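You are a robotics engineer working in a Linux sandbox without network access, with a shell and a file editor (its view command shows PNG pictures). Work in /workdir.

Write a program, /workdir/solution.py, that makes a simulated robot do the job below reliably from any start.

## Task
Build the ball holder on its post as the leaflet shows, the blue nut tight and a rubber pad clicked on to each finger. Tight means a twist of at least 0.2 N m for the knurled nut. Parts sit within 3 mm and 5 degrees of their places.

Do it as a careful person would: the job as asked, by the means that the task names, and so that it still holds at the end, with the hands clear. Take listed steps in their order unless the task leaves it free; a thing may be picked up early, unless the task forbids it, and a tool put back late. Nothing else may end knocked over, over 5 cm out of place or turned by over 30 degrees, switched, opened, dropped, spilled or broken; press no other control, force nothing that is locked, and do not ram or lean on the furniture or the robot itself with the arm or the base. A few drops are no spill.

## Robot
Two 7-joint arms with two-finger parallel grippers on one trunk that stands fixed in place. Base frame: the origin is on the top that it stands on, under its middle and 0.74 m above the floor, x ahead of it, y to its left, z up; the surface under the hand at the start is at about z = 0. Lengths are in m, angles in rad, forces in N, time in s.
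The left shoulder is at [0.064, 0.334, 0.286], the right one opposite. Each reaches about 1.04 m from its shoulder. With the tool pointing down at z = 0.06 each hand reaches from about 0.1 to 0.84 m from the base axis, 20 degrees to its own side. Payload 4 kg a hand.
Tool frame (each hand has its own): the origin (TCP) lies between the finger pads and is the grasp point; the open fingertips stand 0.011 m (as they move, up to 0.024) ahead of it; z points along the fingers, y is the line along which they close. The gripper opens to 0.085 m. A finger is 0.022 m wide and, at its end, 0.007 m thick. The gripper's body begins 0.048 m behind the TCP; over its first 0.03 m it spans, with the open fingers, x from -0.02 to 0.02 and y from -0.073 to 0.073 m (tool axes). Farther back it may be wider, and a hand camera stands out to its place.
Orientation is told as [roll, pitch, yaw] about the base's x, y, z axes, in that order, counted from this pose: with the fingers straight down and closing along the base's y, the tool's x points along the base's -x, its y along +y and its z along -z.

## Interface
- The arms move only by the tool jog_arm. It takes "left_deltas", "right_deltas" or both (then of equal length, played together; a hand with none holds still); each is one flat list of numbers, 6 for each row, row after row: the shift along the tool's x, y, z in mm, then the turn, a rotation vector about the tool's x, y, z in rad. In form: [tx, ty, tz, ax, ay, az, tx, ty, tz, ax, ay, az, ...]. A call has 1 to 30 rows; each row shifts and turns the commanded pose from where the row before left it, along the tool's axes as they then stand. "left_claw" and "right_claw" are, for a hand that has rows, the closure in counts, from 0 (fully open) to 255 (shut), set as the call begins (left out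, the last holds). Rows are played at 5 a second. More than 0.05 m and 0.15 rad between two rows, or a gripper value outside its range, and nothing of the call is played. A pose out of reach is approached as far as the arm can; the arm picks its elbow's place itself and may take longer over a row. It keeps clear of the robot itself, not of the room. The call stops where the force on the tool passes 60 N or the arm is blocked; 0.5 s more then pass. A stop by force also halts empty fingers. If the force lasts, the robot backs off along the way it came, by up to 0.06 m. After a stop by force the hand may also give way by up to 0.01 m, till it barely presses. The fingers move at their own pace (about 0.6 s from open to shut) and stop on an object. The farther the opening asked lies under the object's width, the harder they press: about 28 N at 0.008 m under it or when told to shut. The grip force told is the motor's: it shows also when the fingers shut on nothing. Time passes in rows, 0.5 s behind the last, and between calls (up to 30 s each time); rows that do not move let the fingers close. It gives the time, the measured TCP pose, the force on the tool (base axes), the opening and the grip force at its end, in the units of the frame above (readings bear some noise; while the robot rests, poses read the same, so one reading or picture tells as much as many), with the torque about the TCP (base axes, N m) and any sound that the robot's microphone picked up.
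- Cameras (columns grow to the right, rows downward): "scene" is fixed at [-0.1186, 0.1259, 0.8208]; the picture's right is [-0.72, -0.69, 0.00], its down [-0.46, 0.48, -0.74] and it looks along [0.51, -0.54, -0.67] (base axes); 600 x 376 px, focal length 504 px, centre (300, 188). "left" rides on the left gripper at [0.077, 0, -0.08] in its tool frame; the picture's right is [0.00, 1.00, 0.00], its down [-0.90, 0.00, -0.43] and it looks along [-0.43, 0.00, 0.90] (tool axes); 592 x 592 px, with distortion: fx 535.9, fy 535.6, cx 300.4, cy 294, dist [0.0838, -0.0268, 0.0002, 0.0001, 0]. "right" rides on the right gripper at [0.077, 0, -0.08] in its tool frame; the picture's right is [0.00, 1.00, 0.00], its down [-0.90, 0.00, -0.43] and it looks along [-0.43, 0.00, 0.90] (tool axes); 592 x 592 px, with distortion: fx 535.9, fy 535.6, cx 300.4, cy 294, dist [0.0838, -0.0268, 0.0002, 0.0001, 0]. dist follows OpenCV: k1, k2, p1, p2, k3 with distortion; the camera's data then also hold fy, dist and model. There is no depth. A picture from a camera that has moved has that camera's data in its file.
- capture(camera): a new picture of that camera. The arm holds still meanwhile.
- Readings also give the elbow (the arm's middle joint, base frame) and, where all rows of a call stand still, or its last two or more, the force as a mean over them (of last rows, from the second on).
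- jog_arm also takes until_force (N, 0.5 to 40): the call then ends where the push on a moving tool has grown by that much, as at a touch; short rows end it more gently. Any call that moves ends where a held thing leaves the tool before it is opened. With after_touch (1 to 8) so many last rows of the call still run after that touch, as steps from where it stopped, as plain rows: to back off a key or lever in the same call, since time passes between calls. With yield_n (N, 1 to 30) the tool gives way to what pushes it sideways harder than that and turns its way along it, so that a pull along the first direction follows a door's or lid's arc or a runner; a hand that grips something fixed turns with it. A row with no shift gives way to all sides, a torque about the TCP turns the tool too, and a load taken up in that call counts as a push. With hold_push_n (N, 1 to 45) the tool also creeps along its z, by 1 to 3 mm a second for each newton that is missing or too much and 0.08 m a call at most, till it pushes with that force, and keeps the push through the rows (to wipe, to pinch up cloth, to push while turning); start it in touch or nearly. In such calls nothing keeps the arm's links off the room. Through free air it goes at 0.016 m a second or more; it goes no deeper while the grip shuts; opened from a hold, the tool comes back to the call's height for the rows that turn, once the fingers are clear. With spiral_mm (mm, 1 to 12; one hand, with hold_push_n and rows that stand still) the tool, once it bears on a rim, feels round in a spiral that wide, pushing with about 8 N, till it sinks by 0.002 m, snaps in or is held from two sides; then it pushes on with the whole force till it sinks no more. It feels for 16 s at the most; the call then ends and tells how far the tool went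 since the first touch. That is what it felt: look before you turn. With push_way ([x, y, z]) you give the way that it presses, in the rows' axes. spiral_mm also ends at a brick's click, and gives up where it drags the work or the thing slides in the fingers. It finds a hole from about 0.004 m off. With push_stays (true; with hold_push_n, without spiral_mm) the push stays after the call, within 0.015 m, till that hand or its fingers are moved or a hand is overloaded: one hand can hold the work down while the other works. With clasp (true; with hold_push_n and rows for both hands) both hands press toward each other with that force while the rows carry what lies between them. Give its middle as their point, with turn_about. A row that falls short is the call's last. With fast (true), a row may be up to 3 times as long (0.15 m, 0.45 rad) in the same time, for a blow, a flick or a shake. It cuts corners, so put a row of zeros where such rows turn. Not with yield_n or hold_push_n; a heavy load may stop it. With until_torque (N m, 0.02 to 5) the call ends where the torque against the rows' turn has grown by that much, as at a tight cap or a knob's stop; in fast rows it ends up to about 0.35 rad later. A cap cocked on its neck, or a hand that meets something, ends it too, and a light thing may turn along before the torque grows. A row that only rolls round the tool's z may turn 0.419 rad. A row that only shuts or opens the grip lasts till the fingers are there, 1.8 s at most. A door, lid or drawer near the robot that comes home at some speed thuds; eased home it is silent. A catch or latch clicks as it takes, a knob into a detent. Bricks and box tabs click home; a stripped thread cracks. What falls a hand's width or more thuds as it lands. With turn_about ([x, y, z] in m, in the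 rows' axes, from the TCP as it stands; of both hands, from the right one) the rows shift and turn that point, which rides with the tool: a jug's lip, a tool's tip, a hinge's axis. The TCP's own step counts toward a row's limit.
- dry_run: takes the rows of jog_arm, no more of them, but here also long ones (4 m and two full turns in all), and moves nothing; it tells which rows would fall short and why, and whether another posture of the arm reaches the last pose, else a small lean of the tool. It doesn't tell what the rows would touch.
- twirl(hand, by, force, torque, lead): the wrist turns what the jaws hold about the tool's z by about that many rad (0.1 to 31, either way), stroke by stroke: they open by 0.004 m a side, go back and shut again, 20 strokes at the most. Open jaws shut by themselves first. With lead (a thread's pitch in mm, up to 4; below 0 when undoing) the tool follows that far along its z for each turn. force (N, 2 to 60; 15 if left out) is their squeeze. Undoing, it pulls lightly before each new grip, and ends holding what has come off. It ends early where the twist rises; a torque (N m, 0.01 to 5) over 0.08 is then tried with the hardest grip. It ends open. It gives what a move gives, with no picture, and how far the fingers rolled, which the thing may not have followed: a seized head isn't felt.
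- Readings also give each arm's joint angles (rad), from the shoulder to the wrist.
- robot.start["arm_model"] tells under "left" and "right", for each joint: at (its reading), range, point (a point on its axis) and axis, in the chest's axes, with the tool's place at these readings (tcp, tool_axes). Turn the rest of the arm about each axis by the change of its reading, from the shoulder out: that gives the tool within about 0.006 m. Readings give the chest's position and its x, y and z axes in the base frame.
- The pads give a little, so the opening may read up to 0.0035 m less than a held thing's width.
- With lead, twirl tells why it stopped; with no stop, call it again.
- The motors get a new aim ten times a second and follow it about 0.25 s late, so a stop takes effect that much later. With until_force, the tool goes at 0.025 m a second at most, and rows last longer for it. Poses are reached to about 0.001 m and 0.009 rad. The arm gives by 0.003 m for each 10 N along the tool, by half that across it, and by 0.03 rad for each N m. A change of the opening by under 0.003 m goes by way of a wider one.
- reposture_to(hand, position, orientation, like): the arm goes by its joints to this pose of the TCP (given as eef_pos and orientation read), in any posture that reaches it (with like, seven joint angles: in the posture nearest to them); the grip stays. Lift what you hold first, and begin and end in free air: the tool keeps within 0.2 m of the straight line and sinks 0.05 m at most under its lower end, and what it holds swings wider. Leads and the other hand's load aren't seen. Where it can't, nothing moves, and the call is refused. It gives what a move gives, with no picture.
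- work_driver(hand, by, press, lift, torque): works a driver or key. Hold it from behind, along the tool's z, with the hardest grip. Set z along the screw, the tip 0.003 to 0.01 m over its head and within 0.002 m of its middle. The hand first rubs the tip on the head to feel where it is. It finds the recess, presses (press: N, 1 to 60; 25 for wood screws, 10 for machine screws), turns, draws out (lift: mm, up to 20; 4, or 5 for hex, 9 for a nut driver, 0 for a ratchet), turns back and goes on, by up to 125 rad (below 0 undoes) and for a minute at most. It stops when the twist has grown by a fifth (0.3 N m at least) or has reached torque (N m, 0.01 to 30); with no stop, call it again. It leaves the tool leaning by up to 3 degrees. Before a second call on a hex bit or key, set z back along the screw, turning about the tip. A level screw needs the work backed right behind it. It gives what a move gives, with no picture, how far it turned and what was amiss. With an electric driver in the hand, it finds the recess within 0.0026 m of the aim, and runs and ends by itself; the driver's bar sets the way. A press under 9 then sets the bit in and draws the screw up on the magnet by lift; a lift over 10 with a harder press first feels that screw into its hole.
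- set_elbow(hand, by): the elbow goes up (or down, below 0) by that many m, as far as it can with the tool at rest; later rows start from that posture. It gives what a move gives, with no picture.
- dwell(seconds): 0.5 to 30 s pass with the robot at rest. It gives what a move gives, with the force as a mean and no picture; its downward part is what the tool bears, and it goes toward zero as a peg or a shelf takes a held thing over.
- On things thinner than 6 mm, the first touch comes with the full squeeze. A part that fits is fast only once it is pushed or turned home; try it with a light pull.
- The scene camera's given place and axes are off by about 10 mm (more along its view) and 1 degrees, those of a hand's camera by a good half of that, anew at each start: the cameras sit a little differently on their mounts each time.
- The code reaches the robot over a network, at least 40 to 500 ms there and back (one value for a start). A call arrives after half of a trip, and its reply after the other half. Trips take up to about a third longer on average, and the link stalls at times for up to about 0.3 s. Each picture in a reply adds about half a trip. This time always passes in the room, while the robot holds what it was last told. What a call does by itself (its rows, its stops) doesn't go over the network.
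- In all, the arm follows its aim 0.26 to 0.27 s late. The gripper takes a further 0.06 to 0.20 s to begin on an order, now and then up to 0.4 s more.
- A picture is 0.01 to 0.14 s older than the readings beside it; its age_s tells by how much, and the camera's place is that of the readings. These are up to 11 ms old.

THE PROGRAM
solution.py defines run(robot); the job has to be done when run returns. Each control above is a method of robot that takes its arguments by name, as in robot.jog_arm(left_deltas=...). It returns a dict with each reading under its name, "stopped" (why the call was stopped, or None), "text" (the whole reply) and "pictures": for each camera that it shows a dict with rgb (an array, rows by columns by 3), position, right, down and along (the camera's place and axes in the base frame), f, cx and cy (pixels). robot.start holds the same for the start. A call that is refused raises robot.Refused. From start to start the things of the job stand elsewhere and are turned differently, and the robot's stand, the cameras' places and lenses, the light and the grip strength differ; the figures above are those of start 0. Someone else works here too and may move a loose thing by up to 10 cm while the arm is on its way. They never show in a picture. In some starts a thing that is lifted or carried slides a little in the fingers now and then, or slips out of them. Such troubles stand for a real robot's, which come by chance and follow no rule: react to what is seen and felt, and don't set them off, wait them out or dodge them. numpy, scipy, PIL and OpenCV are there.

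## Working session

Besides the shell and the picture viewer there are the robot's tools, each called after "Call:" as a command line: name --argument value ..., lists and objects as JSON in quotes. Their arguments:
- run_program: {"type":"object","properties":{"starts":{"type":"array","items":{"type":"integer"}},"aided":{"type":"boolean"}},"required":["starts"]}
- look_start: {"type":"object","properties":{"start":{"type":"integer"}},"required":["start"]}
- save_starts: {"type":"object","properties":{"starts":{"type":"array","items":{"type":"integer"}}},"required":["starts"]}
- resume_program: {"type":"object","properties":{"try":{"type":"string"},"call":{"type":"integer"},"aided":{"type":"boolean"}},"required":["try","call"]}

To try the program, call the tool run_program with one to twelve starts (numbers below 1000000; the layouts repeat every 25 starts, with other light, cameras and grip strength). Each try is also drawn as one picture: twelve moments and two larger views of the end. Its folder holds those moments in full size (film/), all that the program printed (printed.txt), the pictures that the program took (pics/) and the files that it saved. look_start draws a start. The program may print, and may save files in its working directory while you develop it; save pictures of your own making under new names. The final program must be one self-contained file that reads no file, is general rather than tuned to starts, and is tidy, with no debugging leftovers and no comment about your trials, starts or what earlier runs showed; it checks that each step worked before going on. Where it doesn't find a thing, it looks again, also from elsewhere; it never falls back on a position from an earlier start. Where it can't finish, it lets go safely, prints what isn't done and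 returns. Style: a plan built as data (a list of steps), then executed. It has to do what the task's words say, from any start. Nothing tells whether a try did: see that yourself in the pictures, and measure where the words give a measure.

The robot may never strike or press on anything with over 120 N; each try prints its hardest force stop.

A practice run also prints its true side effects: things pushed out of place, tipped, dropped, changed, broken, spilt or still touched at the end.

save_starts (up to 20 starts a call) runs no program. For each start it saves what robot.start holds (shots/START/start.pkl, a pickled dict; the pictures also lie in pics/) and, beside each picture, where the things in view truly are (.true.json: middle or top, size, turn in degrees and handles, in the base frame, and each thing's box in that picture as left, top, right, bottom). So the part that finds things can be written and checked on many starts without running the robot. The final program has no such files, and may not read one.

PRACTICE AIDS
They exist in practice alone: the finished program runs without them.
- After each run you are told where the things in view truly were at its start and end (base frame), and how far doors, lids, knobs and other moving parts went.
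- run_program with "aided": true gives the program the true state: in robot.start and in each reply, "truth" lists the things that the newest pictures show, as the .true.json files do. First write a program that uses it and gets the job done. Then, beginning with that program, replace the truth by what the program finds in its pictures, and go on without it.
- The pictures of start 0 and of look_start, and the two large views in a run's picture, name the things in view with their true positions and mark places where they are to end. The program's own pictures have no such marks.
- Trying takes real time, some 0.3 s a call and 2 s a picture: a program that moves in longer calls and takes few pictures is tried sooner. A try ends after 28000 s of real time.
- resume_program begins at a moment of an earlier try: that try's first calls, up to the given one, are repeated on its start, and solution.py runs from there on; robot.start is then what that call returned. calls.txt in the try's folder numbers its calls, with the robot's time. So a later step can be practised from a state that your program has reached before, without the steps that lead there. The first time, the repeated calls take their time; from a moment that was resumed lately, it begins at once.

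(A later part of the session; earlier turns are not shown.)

```bash
cd /workdir/src; cat e_hand.py f_cell.py
```

```text
# ---------------------------------------------------------------- moving a hand

JOINT_LEVERS = np.array([700, 700, 500, 600, 300, 330, 110])
TRAVEL_MARGIN = 12.0
GUARD = 5.0
STILL = [np.zeros(6)]

# A way to one of several goals: its number, and the posture from which the tool goes straight to it.
Way = namedtuple("Way", "cost hand number posture")


class Dropped(Setback):
    """The part has left the fingers."""


class Unrecognised(Setback):
    """The picture does not show the part as expected."""


class OutOfReach(Setback):
    """No arm has a free way there."""


class Hand:
    """One arm with its gripper and camera."""

    def __init__(self, cell, side):
        self.cell, self.side, self.arm = cell, side, Arm(side)
        self.column = placed(ARM_COLUMN, shift(*self.arm.shoulder[:2], 0))
        self.mount = inv(self.tool) @ told_pose(cell.readings["pictures"][side])
        self.rest = self.posture
        self.mat = None
        self.load = self.hold = self.grips = self.taken_from = None
        self.held_width = 0.0
        self.has_heard_snap = False

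    def read(self, name):
        return np.array(self.cell.readings[f"{self.side}_{name}"], float)

    @property
    def tool(self):
        pose = shift(*(1000 * self.read("eef_pos")))
        pose[:3, :3] = Rotation.from_euler("xyz", self.read("orientation")).as_matrix()
        return pose @ DOWN

    @property
    def posture(self):
        return self.read("joint angles")

    @property
    def opening(self):
        return 1000 * float(self.read("width"))

    @property
    def other(self):
        return next(hand for hand in self.cell.hands if hand is not self)

    def order(self, control, **arguments):
        """Call a control and return why it stopped, if it did."""
        self.cell.readings = getattr(self.cell.robot, control)(**arguments)
        self.has_heard_snap |= "snap" in self.cell.readings["text"]
        if self.load:
            self.load.pose = self.tool @ self.hold
            if self.opening < self.held_width - 4:
                self.cell.things.remove(self.load)
                self.load = None
                raise Dropped("the part left the fingers")
        return self.cell.readings["stopped"]

    def jog(self, rows, opening=None, **guards):
        if opening is not None:
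            guards[f"{self.side}_claw"] = int(round(255 * (1 - min(opening / FULL_OPENING, 1))))
        return self.order("jog_arm", **{f"{self.side}_deltas": np.ravel(rows).tolist()}, **guards)

    def rows_to(self, goal, stride):
        """Rows that take the tool straight to the goal."""
        pose = self.tool
        way, spin = at(goal) - at(pose), step_of(inv(pose) @ goal)[3:]
        count = min(int(max(norm(way) / stride, norm(spin) / 0.1)) + 1, 26)
        rows = []
        for _ in range(count):
            rows.append(np.r_[way @ pose[:3, :3], spin] / count)
            pose = pose @ nudge(rows[-1])
        return rows

    def glide(self, goal, opening=None, stride=25, **guards):
        """Go straight to the goal through free air and come to rest."""
        if self.jog(self.rows_to(goal, stride) + STILL, opening, **guards):
            raise Setback(f"the hand met something: {self.cell.readings['stopped']}")

    def settle(self, goal, **guards):
        """Glide to the goal and take up what is left of the way; short moves overshoot."""
        self.glide(goal, **guards)
        if apart(self.tool, goal) > 0.7:
            self.glide(self.tool @ nudge(0.6 * step_of(inv(self.tool) @ goal)), **guards)

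    def press(self, depth, stride, force):
        """Go down by that much, or till something bears the tool with that force."""
        self.jog(self.rows_to(raised(self.tool, -depth), stride), until_force=force)

    def feel_round(self, radius, force):
        """Slide the load round on the rim that it bears on till it sinks, and push it on down."""
        self.jog(3 * STILL, hold_push_n=force, push_way=(-self.tool[2, :3]).tolist(), spiral_mm=radius)

    def look(self):
        picture = self.cell.robot.capture(camera=self.side)["pictures"][self.side]
        view = View(picture, self.tool @ self.mount, carry(self.tool, jaw_blocks(self.opening)), self.mat)
        record(self, view)  # dev
        return view

    def balls(self, opening, load=None, hold=None):
        """Balls in the tool's frame that fill the gripper and its load."""
        carried = [carry_balls(hold, balls_of(load.kind))] if load else []
        return np.vstack([BODY_BALLS, jaw_balls(opening)] + carried)

    def other_arm(self):
        other = self.other
        posture = other.rest if self.cell.active is other else other.posture
        return np.vstack([other.arm.link_balls(posture), carry_balls(other.arm.tool(posture), other.balls(85))])

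    def tool_room(self, tools, balls, ignore):
        balls = carry_balls(tools, balls)
        solids = self.cell.solids(ignore) + self.column + self.other.column
        return np.minimum(clearance(balls, solids), ball_clearance(balls, self.other_arm()))

    def link_room(self, postures):
        links, body = self.arm.link_balls(postures), carry_balls(self.arm.tool(postures), BODY_BALLS)
        folded = norm(links[..., :4, None, :3] - body[..., None, :, :3]) - links[..., :4, None, 3] - body[..., None, :, 3]
        around = clearance(links, self.cell.solids([self.load, self.other.load]) + self.other.column + [BENCH_TOP])
        return np.minimum.reduce([folded.min((-1, -2)), around, ball_clearance(links, self.other_arm())]) - 8

    def rooms(self, postures):
        """How clear the gripper and its load are of things and of the bench, and how clear the links are."""
        tools, balls = self.arm.tool(postures), self.balls(self.opening, self.load, self.hold)
        return np.stack([self.tool_room(tools, balls, [self.load]), clearance(carry_balls(tools, balls), [BENCH_TOP]),
                         self.link_room(postures)], -1)

    def ways(self, chains, costs, balls, ignore=(), start=None, ease=0.0):
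        """The ways along chains of poses that straight moves join, cheapest first; ease lessens the margins."""
        chains = np.array(chains)
        postures = self.arm.solve(chains)
        spare = slack(postures).min(0)
        cost = (costs[:, None] + effort(self.posture if start is None else start, postures[0])
                + 0.4 * np.abs(postures[0, ..., 2]) + 5 * np.maximum(0.35 - spare, 0)
                + 3 * np.maximum(0.3 - np.abs(postures[..., 5]).min(0), 0) + (postures[0, ..., 5] < 0))
        cost[(spare < 0.1 - 0.03 * ease) | ~(np.abs(postures - postures[0]).max((0, -1)) < 0.9 + 0.1 * ease)] = np.inf
        order = np.argsort(cost.min(1))[:np.isfinite(cost.min(1)).sum()]
        for batch in (order[first:first + 40] for first in range(0, len(order), 40)):
            stops = chains[:, batch]
            tools = np.vstack([stops[:1], *(np.linspace(a, b, 4)[1:] for a, b in zip(stops, stops[1:]))])
            room = self.tool_room(tools, balls, ignore) + ease
            is_free = (room[0] > TRAVEL_MARGIN) & (room.min(0) > 0.5)
            is_free &= clearance(carry_balls(stops, balls[balls[:, 3] > 0]), [BENCH_TOP]).min(0) > 0.3 - ease
            totals = cost[batch] + np.where(is_free, 0.2 * np.maximum(10 - room.min(0), 0), np.inf)[:, None]
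            rows, branches = np.unravel_index(np.argsort(totals, None)[:np.isfinite(totals).sum()], totals.shape)
            if len(rows):
                is_free = self.link_room(postures[:, batch[rows], branches]).min(0) > TRAVEL_MARGIN + 3 - 3 * ease
                for row, branch in zip(rows[is_free], branches[is_free]):
                    yield Way(totals[row, branch], self, batch[row], postures[0, batch[row], branch])

    def ways_to(self, poses, costs):
        """The ways to poses in free air."""
        return self.ways([poses], costs, self.balls(self.opening, self.load, self.hold), [self.load])

    def withdraw(self):
        """Go straight up or back, if that gives the gripper more room to swing."""
        up, back = grid([0, 20, 45, 80], [0, 20, 45])
        share = np.linspace(0, 1, 6)[:, None]
        tools = raised(backed(self.tool, share * back), share * up)
        options = self.arm.solve(tools, self.posture[2:3])
        change = np.nan_to_num(effort(self.posture, options), nan=9.0)
        postures = np.take_along_axis(options, change.argmin(-1)[..., None, None], -2)[..., 0, :]
        is_reached = (slack(postures[1:]).min(0) > 0.03) & (change.min(-1).max(0) < 1)
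        rooms = np.minimum(self.rooms(np.nan_to_num(postures)), TRAVEL_MARGIN + 2)
        cost = (up + back) / 30 + 3 * (rooms[0] - rooms.min(0))[:, :2].sum(1) - rooms[-1].sum(1)
        best = np.where(is_reached, cost, np.inf).argmin()
        if best:
            self.glide(tools[-1, best], until_force=GUARD)

    def detours(self, start, goal):
        """Free postures above and around the direct way."""
        between = np.linspace(start, goal, 5)
        options = self.arm.solve(shift(*grid([0, -90], [0], [40, 110, 220]))[:, None] @ self.arm.tool(between))
        cost = np.where(slack(options) > 0.08, effort(between[:, None], options), np.inf)
        lifted = np.take_along_axis(options, cost.argmin(-1)[..., None, None], -2)[np.isfinite(cost.min(-1)), 0]
        swing, lean, bend = grid([-0.4, 0.2, 0.7], [0.1, 0.45], [1.1, 1.7])
        high = np.c_[swing, lean, 0 * swing, bend]
        found = np.vstack([lifted] + [np.c_[high, np.tile(q[4:], (len(high), 1))] for q in between[::2]])
        return found[self.rooms(found).min(1) > TRAVEL_MARGIN]

    def route(self, goal):
        """The postures of the cheapest free way to the goal."""
        start = self.posture
        nodes = np.vstack([start, goal, self.detours(start, goal)])
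        margins = np.minimum(self.rooms(nodes) - 1.5, TRAVEL_MARGIN)
        to_goal = effort(nodes, goal)
        queue, done = [(0.0, 0.0, (0,))], set()
        while queue:
            _, cost, path = heapq.heappop(queue)
            node = path[-1]
            leg = list(path[-2:])
            if node in done or (node and not self.is_free(*nodes[leg], margins[leg].min(0))):
                continue
            if node == 1:
                return nodes[list(path[1:])]
            done.add(node)
            for other, more in enumerate(effort(nodes[node], nodes) + 0.25):
                heapq.heappush(queue, (cost + more + to_goal[other], cost + more, path + (other,)))
        raise Setback("no free way for the arm")

    def is_free(self, start, goal, margins):
        postures = np.linspace(start, goal, int(np.abs(goal - start) @ JOINT_LEVERS / 18) + 7)
        return all((self.rooms(part) >= margins).all() for part in (postures[3::6], postures))

    def swing(self, start, goal):
        """Go by the joints, in legs that the arm accepts and over which the tool stays near a straight line."""
        path, pose = at(self.arm.tool(np.linspace(start, goal, 11))), self.arm.tool(goal)
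        bow = norm(path - np.linspace(path[0], path[-1], 11)).max()
        if bow < 130 and path[:, 2].min() > path[[0, -1], 2].min() - 35:
            try:
                if self.order("reposture_to", hand=self.side, position=(at(pose) / 1000).tolist(), like=goal.tolist(),
                              orientation=Rotation.from_matrix((pose @ DOWN)[:3, :3]).as_euler("xyz").tolist()):
                    raise Setback(f"the arm met something: {self.cell.readings['stopped']}")
                return
            except self.cell.robot.Refused:
                if np.abs(goal - start).max() < 0.15:
                    raise
        self.swing(start, (start + goal) / 2)
        self.swing((start + goal) / 2, goal)

    def travel(self, goal):
        """Go to a posture by a free way, after the other arm has made room."""
        if self.cell.active is not self:
            self.other.travel(self.other.rest)
            self.cell.active = self
        if np.abs(goal - self.posture).max() > 0.07 or apart(self.arm.tool(goal), self.tool) > 3:
            self.withdraw()
            for posture in self.route(goal):
                self.swing(self.posture, posture)


def cheapest(ways_by_hand):
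    """The cheapest of the hands' ways; changing hands costs extra."""
    firsts = [way for way in (next(iter(ways), None) for ways in ways_by_hand) if way]
    if not firsts:
        raise OutOfReach("no way to reach it")
    return min(firsts, key=lambda way: way.cost + 3 * (way.hand is not way.hand.cell.active))


# ---------------------------------------------------------------- finding things

WANTED = {STAND.name: 2, HUB.name: 1, FINGER.name: 6, DISC.name: 1, NUT.name: 1, PAD.name: 6}
LEAST_SUPPORT = 0.6
OVERVIEW = [(-130, 280), (130, 280), (130, 0), (-130, 0), (-130, -280), (130, -280)]
SECOND_LOOKS = [(0, -430), (-220, -350), (-220, -120), (0, -140), (200, -140), (200, 140), (0, 140), (-220, 120),
                (-220, 350), (0, 400)]
# How far a part that is built in may be shifted and turned from where it was last known.
SEAT_PLAY = {HUB.name: (0.3, 0.3, 1, 0, 0, 0.05), FINGER.name: (0.3, 0.3, 1, 0.01, 0.02, 0.04),
             DISC.name: (0.5, 0.5, 2, 0, 0, 0), NUT.name: (0.2, 0.2, 5, 0, 0, 0), PAD.name: (1, 1, 1, 0, 0, 0)}


class Cell:
    """The robot and all that is known about its bench."""

    def __init__(self, robot):
        self.robot, self.readings = robot, robot.start
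        self.hands = [Hand(self, "right"), Hand(self, "left")]
        self.active = self.hands[1]
        self.workers = []
        self.things = []

    @property
    def post(self):
        return self.fitted(POST)[0]

    def fitted(self, kind):
        return [thing for thing in self.things if thing.kind is kind and thing.is_fitted]

    def loose(self, kind):
        return [thing for thing in self.things if thing.kind is kind and not thing.is_fitted]

    def others(self, *but):
        return [thing for thing in self.things if thing not in but]

    def solids(self, ignore=()):
        around = placed(SURROUNDINGS + ([] if self.fitted(LEAFLET) else [ANY_LEAFLET]), shift(*at(self.post.pose)))
        return CAMERA_POLE + around + [solid for thing in self.others(*ignore) for solid in thing.solids]


def look_at(hands, target, distance, lean=0.0, yaw=None, aside=0.0):
    """Look at the target with one of the hands, as near to that lean and yaw as can be."""
    leans, sides, yaws = grid([0, 0.25, 0.5, 0.75], angles(6), angles(12))
    leans, sides, yaws = (a[(leans > 0) | (sides == 0)] for a in (leans, sides, yaws))
    cameras = shift(*target) @ rz(sides) @ ry(leans) @ rz(yaws - sides) @ DOWN @ shift(aside, abs(aside) / 2, -distance)
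    costs = 6 * np.abs(leans - lean) + (0 if yaw is None else 3 * np.abs(wrapped(yaws - yaw)))
    way = cheapest(hand.ways_to(cameras @ inv(hand.mount), costs) for hand in hands)
    way.hand.travel(way.posture)
    way.hand.jog(STILL, None if way.hand.load else FULL_OPENING)
    return way.hand, way.hand.look()


def best_match(view, skyline, kind, guesses, spread, slop=4.0, frame=None):
    found = max((match(view, skyline, kind, guess, spread, frame, slop) for guess in guesses), key=lambda m: m.support)
    return match(view, skyline, kind, found.pose, spread, frame, 1.5)


def posts_in(view, centre, span):
    skyline = view.skyline()
    found = [best_match(view, skyline, POST, guesses[:2], (5, 5, 10, 0.02, 0.02, 0.2))
             for guesses in spot(view, skyline, POST, centre, span, 0.3)]
    return sorted((m for m in found if m.support > 0.45 and norm(at(m.pose)) > 140), key=lambda m: -m.support)


def find_post(cell):
    """Find the post roughly, and give each arm a place to rest."""
    picture = cell.robot.capture(camera="scene")["pictures"]["scene"]
    found = posts_in(View(picture, told_pose(picture)), (300, -200), 550)
    for hand in cell.hands:
        found = found or posts_in(hand.look(), at(hand.tool), 450)
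    if not found:
        for hand in cell.hands:
            hand.glide(shift(-40, -50 * hand.arm.sign, 30) @ hand.tool, until_force=10)
        raise Setback("the post is not in view")
    cell.things = [Thing(POST, levelled(found[0].pose, 0), True)]
    for hand in cell.hands[::-1]:
        side = cell.post.pose[1, 3] - 430 * hand.arm.sign
        side = min(side, -330) if hand.side == "right" else max(side, 330)
        x, y, yaw = grid([200, 280, 360], side + hand.arm.sign * np.array([-40, 0, 60, 250]), angles(8))
        hand.rest = cheapest([hand.ways_to(shift(x, y, 400) @ rz(yaw) @ DOWN, np.abs(y - side) / 40)]).posture
        if hand is cell.active:
            hand.travel(hand.rest)
    log("post", at(cell.post.pose), found[0].support)


def calibrate(cell, hand):
    """Find where the hand's camera truly sits, and the post with it, from several views of the plate."""
    views, tools, sights = [], [], []
    yaw = None
    for distance, lean, aside in ((330, 0, 0), (310, 0, 85), (190, 0.25, 0), (310, 0, -85), (220, 0.5, 0), (180, 0, 0)):
        _, view = look_at([hand], at(cell.post.pose), distance, lean, yaw, aside)
        if yaw is None:
            yaw, turning = yaw_of(view.pose @ DOWN), -np.sign(hand.posture[6]) * hand.arm.sign
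        yaw += 0.7 * turning
        found = posts_in(view, at(cell.post.pose), 130)
        if found:
            views.append(view)
            tools.append(hand.tool)
            sights.append(found[0])
            if len(views) == 1 and not cell.workers:
                cell.post.pose = levelled(found[0].pose, 0)
        log("calib", hand.side, distance, hand.posture, found and (at(found[0].pose), found[0].support))
    if len(views) < 4:
        raise Setback("the plate was not seen often enough")

    def plate_from(tool, numbers):
        return inv(tool @ hand.mount @ nudge(numbers[:6])) @ shift(*numbers[6:8], 0) @ cell.post.pose @ rz(numbers[8])

    def misses(numbers):
        corners = POST.pieces[0].points
        return np.ravel([view.pixels(carry(plate_from(tool, numbers), corners)) - view.project(carry(m.pose, corners))
                         for view, tool, m in zip(views, tools, sights)])

    rough = least_squares(misses, np.zeros(9), loss="soft_l1", x_scale="jac").x
    fine, support, _ = fit_outlines(
        [(view, view.skyline(), POST, lambda n, tool=tool: plate_from(tool, rough + n)) for view, tool in zip(views, tools)],
        (3, 3, 3, 0.01, 0.01, 0.01, 3, 3, 0.02), (5, 4, 3, 2.5, 2.5))
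    numbers = rough + fine
    log("calibrated", hand.side, numbers * [1, 1, 1, 1e3, 1e3, 1e3, 1, 1, 1e3], fine[:3], support)
    if support < 0.6:
        raise Setback("the views of the plate do not agree")
    hand.mount = hand.mount @ nudge(numbers[:6])
    hand.mat = np.median([view.mat for view in views], 0)
    cell.post.pose = shift(*numbers[6:8], 0) @ cell.post.pose @ rz(numbers[8])
    log("post", at(cell.post.pose), yaw_of(cell.post.pose) / DEG)
    cell.workers.append(hand)


def calibrate_cameras(cell):
    """Calibrate each hand that can work at the post."""
    for hand in cell.hands:
        above = raised(cell.post.pose, 150) @ rz(angles(4)) @ DOWN
        if hand not in cell.workers and (slack(hand.arm.solve(above)) > 0.15).any():
            calibrate(cell, hand)


def leaflet_in(views, post):
    """The leaflet's pose: where its white border and the bench beside it show best."""
    def rim(out):
        foot = np.c_[np.full(17, -max(out, 0)), np.linspace(-200, 200, 17), np.zeros(17)]
        sides = np.c_[np.zeros(16), np.repeat([-210 - out, 210 + out], 8), np.tile(np.linspace(10, 150, 8), 2)]
        return np.vstack([foot + max(-out, 0) * LEAFLET_FACE[:3, 2], carry(LEAFLET_FACE, sides)])

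    points, signs = np.vstack([rim(-7), rim(10)]), np.repeat([1, -1], 33)
    charts = [cv2.blur(view.likeness(LEAFLET) + 1, (7, 7)) * (view.skyline() < 0) for view in views]
    best = shift(*(at(post.pose) + [250, 0, 0]))
    for dx, dy, dyaw in ((80, 180, 0.35), (10, 20, 0.05)):
        x, y, yaw = grid(np.linspace(-dx, dx, 17), np.linspace(-dy, dy, 25), np.linspace(-dyaw, dyaw, 15))
        poses = best @ shift(x, y, 0) @ rz(yaw)
        scores = sum(sample(chart, view.project(carry(poses, points))) @ signs for chart, view in zip(charts, views))
        best = poses[scores.argmax()]
    return best if scores.max() > 25 else None


def loose_match(cell, view, skyline, kind, guesses, slop):
    """Fit a part that lies about. A finger may lie any way up, with its belly on the bench or propped up."""
    if kind is not FINGER:
        return best_match(view, skyline, kind, guesses, FLAT, slop)
    props = [solid for thing in cell.loose(STAND) + [cell.post] for solid in thing.solids]
    if len(guesses) == 1:
        guesses = guesses[0] @ SPINDLE @ rz(np.array([0, -20, 20]) * DEG) @ inv(SPINDLE)
    is_propped = clearance(carry_balls(guesses[0], balls_of(FINGER)), props) < 4
    if not is_propped:
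        rays = at(view.pose) - at(guesses @ BELLY)
        guesses = shift(*(rays.T * (BELLY_RADIUS - at(guesses @ BELLY)[:, 2]) / rays[:, 2])) @ guesses
    return best_match(view, skyline, kind, guesses, (5, 5, 3 if is_propped else 0, 0.15, 0.15, 0.15), slop)


def sightings(cell, view, kind, known, span):
    """The parts of a kind around the middle of a view, best first."""
    skyline = view.skyline(cell.others(*known))
    centre = at(view.pose) - view.pose[:3, 2] * view.pose[2, 3] / min(view.pose[2, 2], -0.5)
    found = [loose_match(cell, view, skyline, kind, thing.pose[None], 3) for thing in known]
    for guesses in spot(view, np.where(skyline > 25, skyline, 0), kind, centre, span):
        middle = Thing(kind, guesses[0]).middle
        if not any(m.support > 0.88 and norm(Thing(kind, m.pose).middle - middle) < 12 for m in found):
            ray = at(view.pose) - middle
            floor = sample(skyline, view.project(middle[None])[None])[0, 0].clip(0, STAND_HEIGHT) * (kind is not STAND)
            found.append(loose_match(cell, view, skyline, kind, shift(*(ray * floor / ray[2])) @ guesses, 4))
    return found[:len(known)], sorted(found, key=lambda m: -m.support * min(m.seen + 0.2, 1))


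def notice(cell, view, span=300):
    """Bring what is known about the loose parts up to date with a view."""
    for kind in (KINDS[name] for name in WANTED):
        known = [t for t in cell.loose(kind) if view.holds(view.project(t.middle[None]), -20).all()
                 and all(t is not hand.load for hand in cell.hands)]
        checks, found = sightings(cell, view, kind, known, span)
        gone = [t for t, m in zip(known, checks) if m.seen > 0.75 and m.support < LEAST_SUPPORT]
        taken = []
        for m in found:
            middle, distance = Thing(kind, m.pose).middle, apart(view.pose, m.pose) / max(m.seen, 0.01)
            if m.support < LEAST_SUPPORT or m.seen < 0.55 or any(norm(middle - other) < 19 for other in taken):
                continue
            taken.append(middle)
            same = [t for t in cell.loose(kind) if norm(t.middle - middle) < 19]
            if not same and is_on_bench(cell, middle, gone):
                same = sorted(gone, key=lambda t: norm(t.middle - middle)) or [Thing(kind, m.pose)]
                cell.things = cell.others(same[0]) + same[:1]
                log("new", kind.name, middle, m.support, m.seen, len(gone))
            if same and (same[0] in gone or distance < 1.2 * same[0].seen_from):
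                same[0].pose, same[0].seen_from = m.pose, distance
                gone = [t for t in gone if t is not same[0]]
        cell.things = cell.others(*gone)
        if gone:  # dev
            log("gone", kind.name, [t.middle for t in gone])


def is_on_bench(cell, middle, ignore):
    """Whether a sighting lies on this station's bench, and not inside something else."""
    return clearance(np.r_[middle, 0][None], cell.solids(ignore)) > 0 and abs(middle[1] - cell.post.pose[1, 3]) < 540


def missing(cell):
    counts = Counter(thing.kind.name for thing in cell.things)
    return [name for name, count in WANTED.items() if counts[name] < count]


def bench_views(cell, places, distance, lean=0.0):
    """Views of places, given from the post; places that cannot be looked at are left out."""
    for x, y in at(cell.post.pose)[:2] + np.array(places):
        try:
            yield look_at(cell.workers, (max(x, 130), y, 0), distance, lean)[1]
        except Setback as setback:
            log("no view of", x, y, setback)
            continue


def search(cell, places, distance, lean=0.0):
    """Look at one place after another as long as a part is missing."""
    for place in places:
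        for view in bench_views(cell, [place], distance, lean) if missing(cell) else ():
            notice(cell, view)


def survey(cell):
    """Look the bench over for the leaflet and the parts, and again from elsewhere for any that is missing."""
    views = list(bench_views(cell, OVERVIEW, 450))
    leaflet = None if cell.fitted(LEAFLET) else leaflet_in(views, cell.post)
    if leaflet is not None:
        cell.things.append(Thing(LEAFLET, leaflet, True))
    for view in views:
        notice(cell, view)
    search(cell, SECOND_LOOKS, 380, 0.25)
    log("survey", Counter(thing.kind.name for thing in cell.things))


def confirm(hand, thing):
    """See that a part sits where it was built in, if need be from elsewhere, and note how it sits."""
    cell, view = hand.cell, hand.look()
    for lean in (0.25, 0.5, None):
        above = [other for other in cell.others(thing) if other.kind is not POST and other.middle[2] > thing.middle[2] - 5]
        found = match(view, view.skyline(above), thing.kind, thing.pose, SEAT_PLAY[thing.kind.name], thing.pose)
        log("confirm", thing.kind.name, found.support, found.seen, step_of(inv(thing.pose) @ found.pose) * [1, 1, 1, 57, 57, 57], err(Thing(thing.kind, found.pose)))
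        if found.support > 0.4 and found.seen > 0.35:
            return found.pose
        if lean:
            _, view = look_at(cell.workers, thing.middle, 200, lean)
    cell.things.remove(thing)
    raise Setback(f"the {thing.kind.name} does not sit in its place")
```

```bash
cd /workdir/src; cat g_handling.py
```

```text
# ---------------------------------------------------------------- taking and placing

HOVER, RETREAT = 80.0, 40.0
LEANS = range(-45, 46, 15)
# How far a part may shift and turn between the jaws, along the tool's axes.
SLIDE = (2, 0.3, 2, 0.003, 0.1, 0.01)

# Tool poses in a part's frame and their costs, the part's width there, and the play beside each open jaw.
Grips = namedtuple("Grips", "tools costs width play")
# Poses that a part may be put in, their costs, and from how high it is lowered.
Places = namedtuple("Places", "poses costs rise")

# For each round part: its width, the height where the jaws meet it, and the height of their tips.
ROUND = {HUB.name: (58, 18, 9), DISC.name: (45, 7, 1.8), NUT.name: (27, 12, 3), PAD.name: (21, 11, 2)}


def round_grips(thing, leans=(0,)):
    """Grips across a round part from above."""
    width, height, lowest = ROUND[thing.kind.name]
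    lean, yaw = grid(np.array(leans) * DEG, angles(24))
    depth = (height - lowest - 5 * np.abs(np.sin(lean))) / np.cos(lean)
    tools = shift(0, 0, height) @ rz(yaw) @ ry(lean) @ DOWN @ shift(6 * np.sign(lean), 0, depth - tip_reach(width))
    return Grips(tools, 3 * np.abs(lean), width, 6)


def cross_grips(thing, axis=BELLY, width=BELLY_WIDTH, offsets=(0,)):
    """Grips across a length that lies about level; offsets move the jaws along it."""
    up = (thing.pose @ axis)[2, :2]
    lean, roll, flip, offset = grid(np.array(LEANS) * DEG, np.array([-15, 0, 15]) * DEG, [0, PI], offsets)
    tools = (axis @ rz(np.arctan2(up[1], up[0]) + roll) @ ry(-PI / 2 - lean)
             @ shift((offset - 4 * np.sign(lean)).clip(-8, 8), 0, 5.5 - tip_reach(width)) @ rz(PI - flip))
    jaws = np.vstack([jaw_balls(width + 2), jaw_balls(width + 10)])
    short = (0.8 - clearance(carry_balls(thing.pose @ tools, jaws), [BENCH_TOP])).clip(0, 2.5)
    tools = inv(thing.pose) @ raised(thing.pose @ tools, short)
    costs = 1.5 * np.abs(lean) + 1.5 * np.abs(roll) + 0.4 * flip + 0.3 * short + np.abs(offset) / 8
    return Grips(tools, np.where(clearance(carry_balls(tools, jaws), thing.kind.solids) > 0, costs, np.inf), width, 5)


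def loose_grips(kind):
    """The ways of gripping a part that only has to be moved, the surest first."""
    if kind is not FINGER:
        return [partial(round_grips, leans=LEANS)]
    return [partial(cross_grips, axis=axis, width=width, offsets=(0, -8, 8))
            for axis, width in ((BELLY, BELLY_WIDTH), (TENON, 9.6), (PEG @ shift(0, 0, 4.5), 7.8))]


def contact_of(tool, opening):
    return tool @ shift(0, 0, tip_reach(opening) - 6)


def gripper_balls(grips):
    return np.vstack([BODY_BALLS, jaw_balls(grips.width), jaw_balls(grips.width + 2 * grips.play)])


def placing_ways(hand, thing, hold, grips, places, start=None, ease=0.0):
    tools = places.poses @ inv(hold)
    return hand.ways([raised(tools, places.rise), tools, backed(tools, RETREAT)], places.costs, gripper_balls(grips),
                     [thing], start, ease)


def taking_ways(hand, thing, grips, places):
    """The ways to take a thing so that it can be put in one of the places, cheapest first."""
    tools, onward, ways = thing.pose @ grips.tools, {}, []
    costs = grips.costs - 3 * is_before(hand, tools)
    for way in hand.ways([backed(tools, HOVER), tools], costs, gripper_balls(grips), [thing]):
        if len(ways) >= 4 and way.cost > ways[0].cost:
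            break
        if way.number not in onward:
            hold = inv(grips.tools[way.number])
            onward[way.number] = next(placing_ways(hand, thing, hold, grips, places, way.posture), None)
            if onward[way.number]:
                ways.append(way._replace(cost=way.cost + onward[way.number].cost))
    return sorted(ways, key=lambda way: way.cost)


def is_before(hand, tools):
    """Which of these tool poses lie straight ahead of the hand."""
    steps = inv(hand.tool) @ backed(tools, HOVER)
    return (norm(at(steps)) < 14) & (np.trace(steps, axis1=1, axis2=2) > 2 + 2 * np.cos(0.17))


def take(cell, thing, grips_for, places):
    """Take a thing so that it can be put in one of the places; returns the hand."""
    looked = None
    for _ in range(5):
        grips = grips_for(thing)
        way = cheapest(taking_ways(hand, thing, grips, places) for hand in cell.workers)
        hand, tools, before = way.hand, thing.pose @ grips.tools, thing.pose
        if hand is looked and is_before(hand, tools)[way.number]:
            grasp(hand, thing, tools[way.number], grips)
            return hand
        hand.travel(way.posture)
        hand.jog(STILL, FULL_OPENING)
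        looked = hand
        if not thing.is_fitted:
            thing.seen_from = np.inf
            notice(cell, hand.look(), 130)
            log("take", thing.kind.name, hand.side, thing.middle, thing.seen_from, step_of(inv(before) @ thing.pose), way.cost, way.number, err(thing))
            if thing.seen_from == np.inf:
                cell.things = cell.others(thing)
                raise Setback(f"the {thing.kind.name} is not where it was")
    raise Setback(f"the {thing.kind.name} is seen differently each time")


def grasp(hand, thing, goal, grips):
    """Close the jaws on a thing, lift it, and check that it came along."""
    opening = grips.width + 2 * grips.play
    hand.glide(backed(goal, 50), opening)
    hand.settle(goal, until_force=GUARD)
    hand.jog(STILL, 0)
    log("grasp", thing.kind.name, hand.opening, hand.read("wrist_force"))
    if not -3.5 < hand.opening - grips.width < 2.5:
        hand.jog(STILL, opening)
        raise Setback(f"the jaws did not close on the {thing.kind.name}")
    off_centre = (inv(hand.tool) @ contact_of(goal, grips.width))[1, 3]
    hand.load, hand.hold = thing, shift(0, -off_centre, 0) @ inv(hand.tool) @ thing.pose
    hand.grips, hand.held_width, hand.taken_from = grips, hand.opening, thing.pose
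    hand.glide(raised(goal, 8))
    hand.glide(backed(raised(goal, 8), 35))
    measure_hold(hand, hand.look())


def measure_hold(hand, view):
    """Correct how the load lies in the jaws, if a view shows that it has slid, swung or rolled there."""
    thing, contact = hand.load, contact_of(hand.tool, hand.held_width)
    others = [t for t in hand.cell.others(thing) if t.kind is thing.kind]
    skyline = np.where(view.skyline(others) > -99, 999, view.skyline(hand.cell.fitted(HUB)))
    best = match(view, skyline, thing.kind, thing.pose, np.array(SLIDE) / 8, contact, 0.5)._replace(pose=thing.pose)
    if best.seen < 0.25:
        log("hold unseen", best.seen)
        return
    supports = [best.support]  # dev
    for swings, sinks in (([0, -6, 6], [0, 5]), ([0, -15, 15, -30, 30, -45, 45], [0, 8, 16])):
        swing, sink = grid(swings, sinks)
        guesses = raised(contact @ ry(swing * DEG) @ inv(contact) @ thing.pose, -sink)
        slid = best_match(view, skyline, thing.kind, guesses, SLIDE, frame=contact)
        supports.append(slid.support)  # dev
        if slid.seen > 0.25 and slid.support > best.support + (0.03 if thing.kind is FINGER else 0.12):
            best = slid
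        if best.support > 0.5:
            break
    if hand.grips.width == BELLY_WIDTH:
        guesses = best.pose @ SPINDLE @ rz(np.array([0, -12, 12]) * DEG) @ inv(SPINDLE)
        rolled = best_match(view, skyline, FINGER, guesses, (2, 0.3, 2, 0.1, 0.1, 0.1), 2, contact)
        supports.append(rolled.support)  # dev
        if rolled.support > min(max(best.support + 0.02, 0.85), best.support + 0.3):
            best = rolled
    log("hold", thing.kind.name, supports, best.seen, step_of(inv(contact) @ best.pose @ inv(thing.pose) @ contact) * [1, 1, 1, 57, 57, 57], err(Thing(thing.kind, best.pose)))
    if best.support < 0.3:
        raise Unrecognised(f"the {thing.kind.name} does not lie in the jaws as it was taken")
    thing.pose, hand.hold = best.pose, inv(hand.tool) @ best.pose


def bring_over(hand, places):
    """Carry the load above the best of the places; returns its number."""
    way = cheapest([chain.from_iterable(placing_ways(hand, hand.load, hand.hold, hand.grips, places, ease=ease)
                                        for ease in (0, 1, 2))])
    hand.travel(way.posture)
    log("carry", way.number, way.cost, hand.posture)
    return way.number


def look_at_load(hand):
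    hand.jog(STILL)
    view = hand.look()
    measure_hold(hand, view)
    return view


def tool_for(hand, place, above=0.0):
    """The tool's pose that puts the load that high above a place."""
    return raised(place, above) @ inv(hand.hold)


def height_over(hand, place):
    return hand.load.pose[2, 3] - place[2, 3]


def release(hand):
    """Let go of the load and draw back."""
    thing, hand.load = hand.load, None
    hand.jog(STILL, hand.held_width + 2 * hand.grips.play + 1)
    hand.glide(backed(hand.tool, RETREAT), stride=6, until_force=GUARD)
    return thing


def is_on_edge(finger_pose):
    """Whether a finger's plane stands upright, where it cannot be gripped firmly enough to be plugged in."""
    return abs(finger_pose[2, 1]) < 0.7


def ways_to_lie(kind, pose):
    """The poses in which to lay down a part that was taken in that pose; a finger on edge is tipped over."""
    if kind is not FINGER:
        return np.eye(4)[None]
    if is_on_edge(pose):
        return np.array([grounded(kind, rx(roll * DEG) @ ry(93 * DEG) @ inv(BELLY)) for roll in (-28, 28)])
    return (shift(10, 0, BELLY_RADIUS) @ ry(84.5 * DEG) @ rz(np.copysign(94 * DEG, pose[2, 1])) @ inv(BELLY))[None]


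def free_places(cell, thing, taken_from=None):
    """Open spots on the bench, away from the post, where a thing can be laid down."""
    post = at(cell.post.pose)
    x, y = grid(post[0] + np.arange(-180, 181, 30), post[1] + np.arange(-360, 361, 30))
    column = np.array([[0, 0, 0, 50 if thing.kind is FINGER else 25], [0, 0, 170, 80]], float)
    solids = cell.solids([thing]) + [solid for hand in cell.hands for solid in hand.column]
    room = clearance(carry_balls(shift(x, y, 0), column), solids)
    cost = np.hypot(x - thing.middle[0], y - thing.middle[1]) / 100 - room / 15
    cost[(room < 5) | (np.hypot(x - post[0], y - post[1]) < 160) | (x < 140)] = np.inf
    spots, costs = [], []
    while np.isfinite(cost.min()) and len(spots) < 16:
        spots.append(shift(x[cost.argmin()], y[cost.argmin()], 0))
        costs.append(cost.min())
        cost[np.hypot(x - spots[-1][0, 3], y - spots[-1][1, 3]) < 50] = np.inf
    lying = ways_to_lie(thing.kind, thing.pose if taken_from is None else taken_from)
    lying = (rz(angles(8))[:, None] @ lying).reshape(-1, 4, 4)
    return Places((np.array(spots)[:, None] @ lying).reshape(-1, 4, 4), np.repeat(costs, len(lying)), 40)


def with_drop(places):
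    """The places, and the same a little higher for jaws that reach down past their load."""
    heights = np.array([0, 3, 8])
    poses = raised(places.poses, heights[:, None]).reshape(-1, 4, 4)
    return Places(poses, (places.costs + heights[:, None] / 2).ravel(), places.rise)


def lay_down(hand, places):
    """Put the load down on the bench; if it lands on something, a second spot is tried."""
    thing = hand.load
    for is_last_try in (False, True):
        place = places.poses[bring_over(hand, places)]
        with suppress(Unrecognised):
            look_at_load(hand)
        if not hand.jog(hand.rows_to(tool_for(hand, place, 5), 25) + STILL, until_force=GUARD) or is_last_try:
            break
        hand.glide(raised(hand.tool, 30))
        places = places._replace(costs=np.where(apart(places.poses, place) < 90, 50, places.costs))
    hand.press(height_over(hand, place) + 20, 1, 2)
    log("relay", thing.kind.name, thing.middle, height_over(hand, place))
    release(hand)
    thing.pose, thing.is_fitted, thing.seen_from = grounded(thing.kind, place), False, np.inf
    hand.glide(backed(hand.tool, HOVER - RETREAT), FULL_OPENING, until_force=GUARD)
    notice(hand.cell, hand.look(), 130)


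def can_take(cell, thing, grips_for, places):
    return any(taking_ways(hand, thing, grips_for(thing), places) for hand in cell.workers)


def relay(cell, thing, spots):
    """Move a thing to one of these open spots; returns whether there was a way."""
    spots = with_drop(spots)
    for grips_for in loose_grips(thing.kind):
        if can_take(cell, thing, grips_for, spots):
            lay_down(take(cell, thing, grips_for, spots), spots)
            return True
    return False


def handy_places(cell, thing, grips_for, places):
    """The open spots from which a thing could be taken to one of the places."""
    spots = free_places(cell, thing)
    grips = grips_for(Thing(thing.kind, spots.poses[0]))
    costs = np.full(len(spots.poses), np.inf)
    for hand in cell.workers:
        onward = [next(placing_ways(hand, thing, inv(tool), grips, places), None) for tool in grips.tools]
        onward = grips.costs + [way.cost if way else np.inf for way in onward]
        best = np.argsort(onward)[:8]
        tools = (spots.poses[:, None] @ grips.tools[best]).reshape(-1, 4, 4)
        ways = hand.ways([backed(tools, HOVER), tools], (spots.costs[:, None] + onward[best]).ravel(),
                         gripper_balls(grips), [thing], hand.rest)
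        for way in islice(ways, 600):
            costs[way.number // 8] = min(costs[way.number // 8], way.cost)
    return spots._replace(costs=costs)


def fetch(cell, kind, grips_for, places):
    """Take one of the loose parts of a kind; one that cannot be taken where it lies is first moved."""
    if not cell.loose(kind):
        survey(cell)
    things = sorted(cell.loose(kind), key=lambda thing: apart(thing.pose, cell.post.pose))
    if not things:
        raise Setback(f"no {kind.name} is to be found")
    for thing in things:
        if can_take(cell, thing, grips_for, places):
            return take(cell, thing, grips_for, places)
    for thing in things:
        if relay(cell, thing, handy_places(cell, thing, grips_for, places)):
            return take(cell, thing, grips_for, places)
    raise OutOfReach(f"no {kind.name} can be brought to its place")
```

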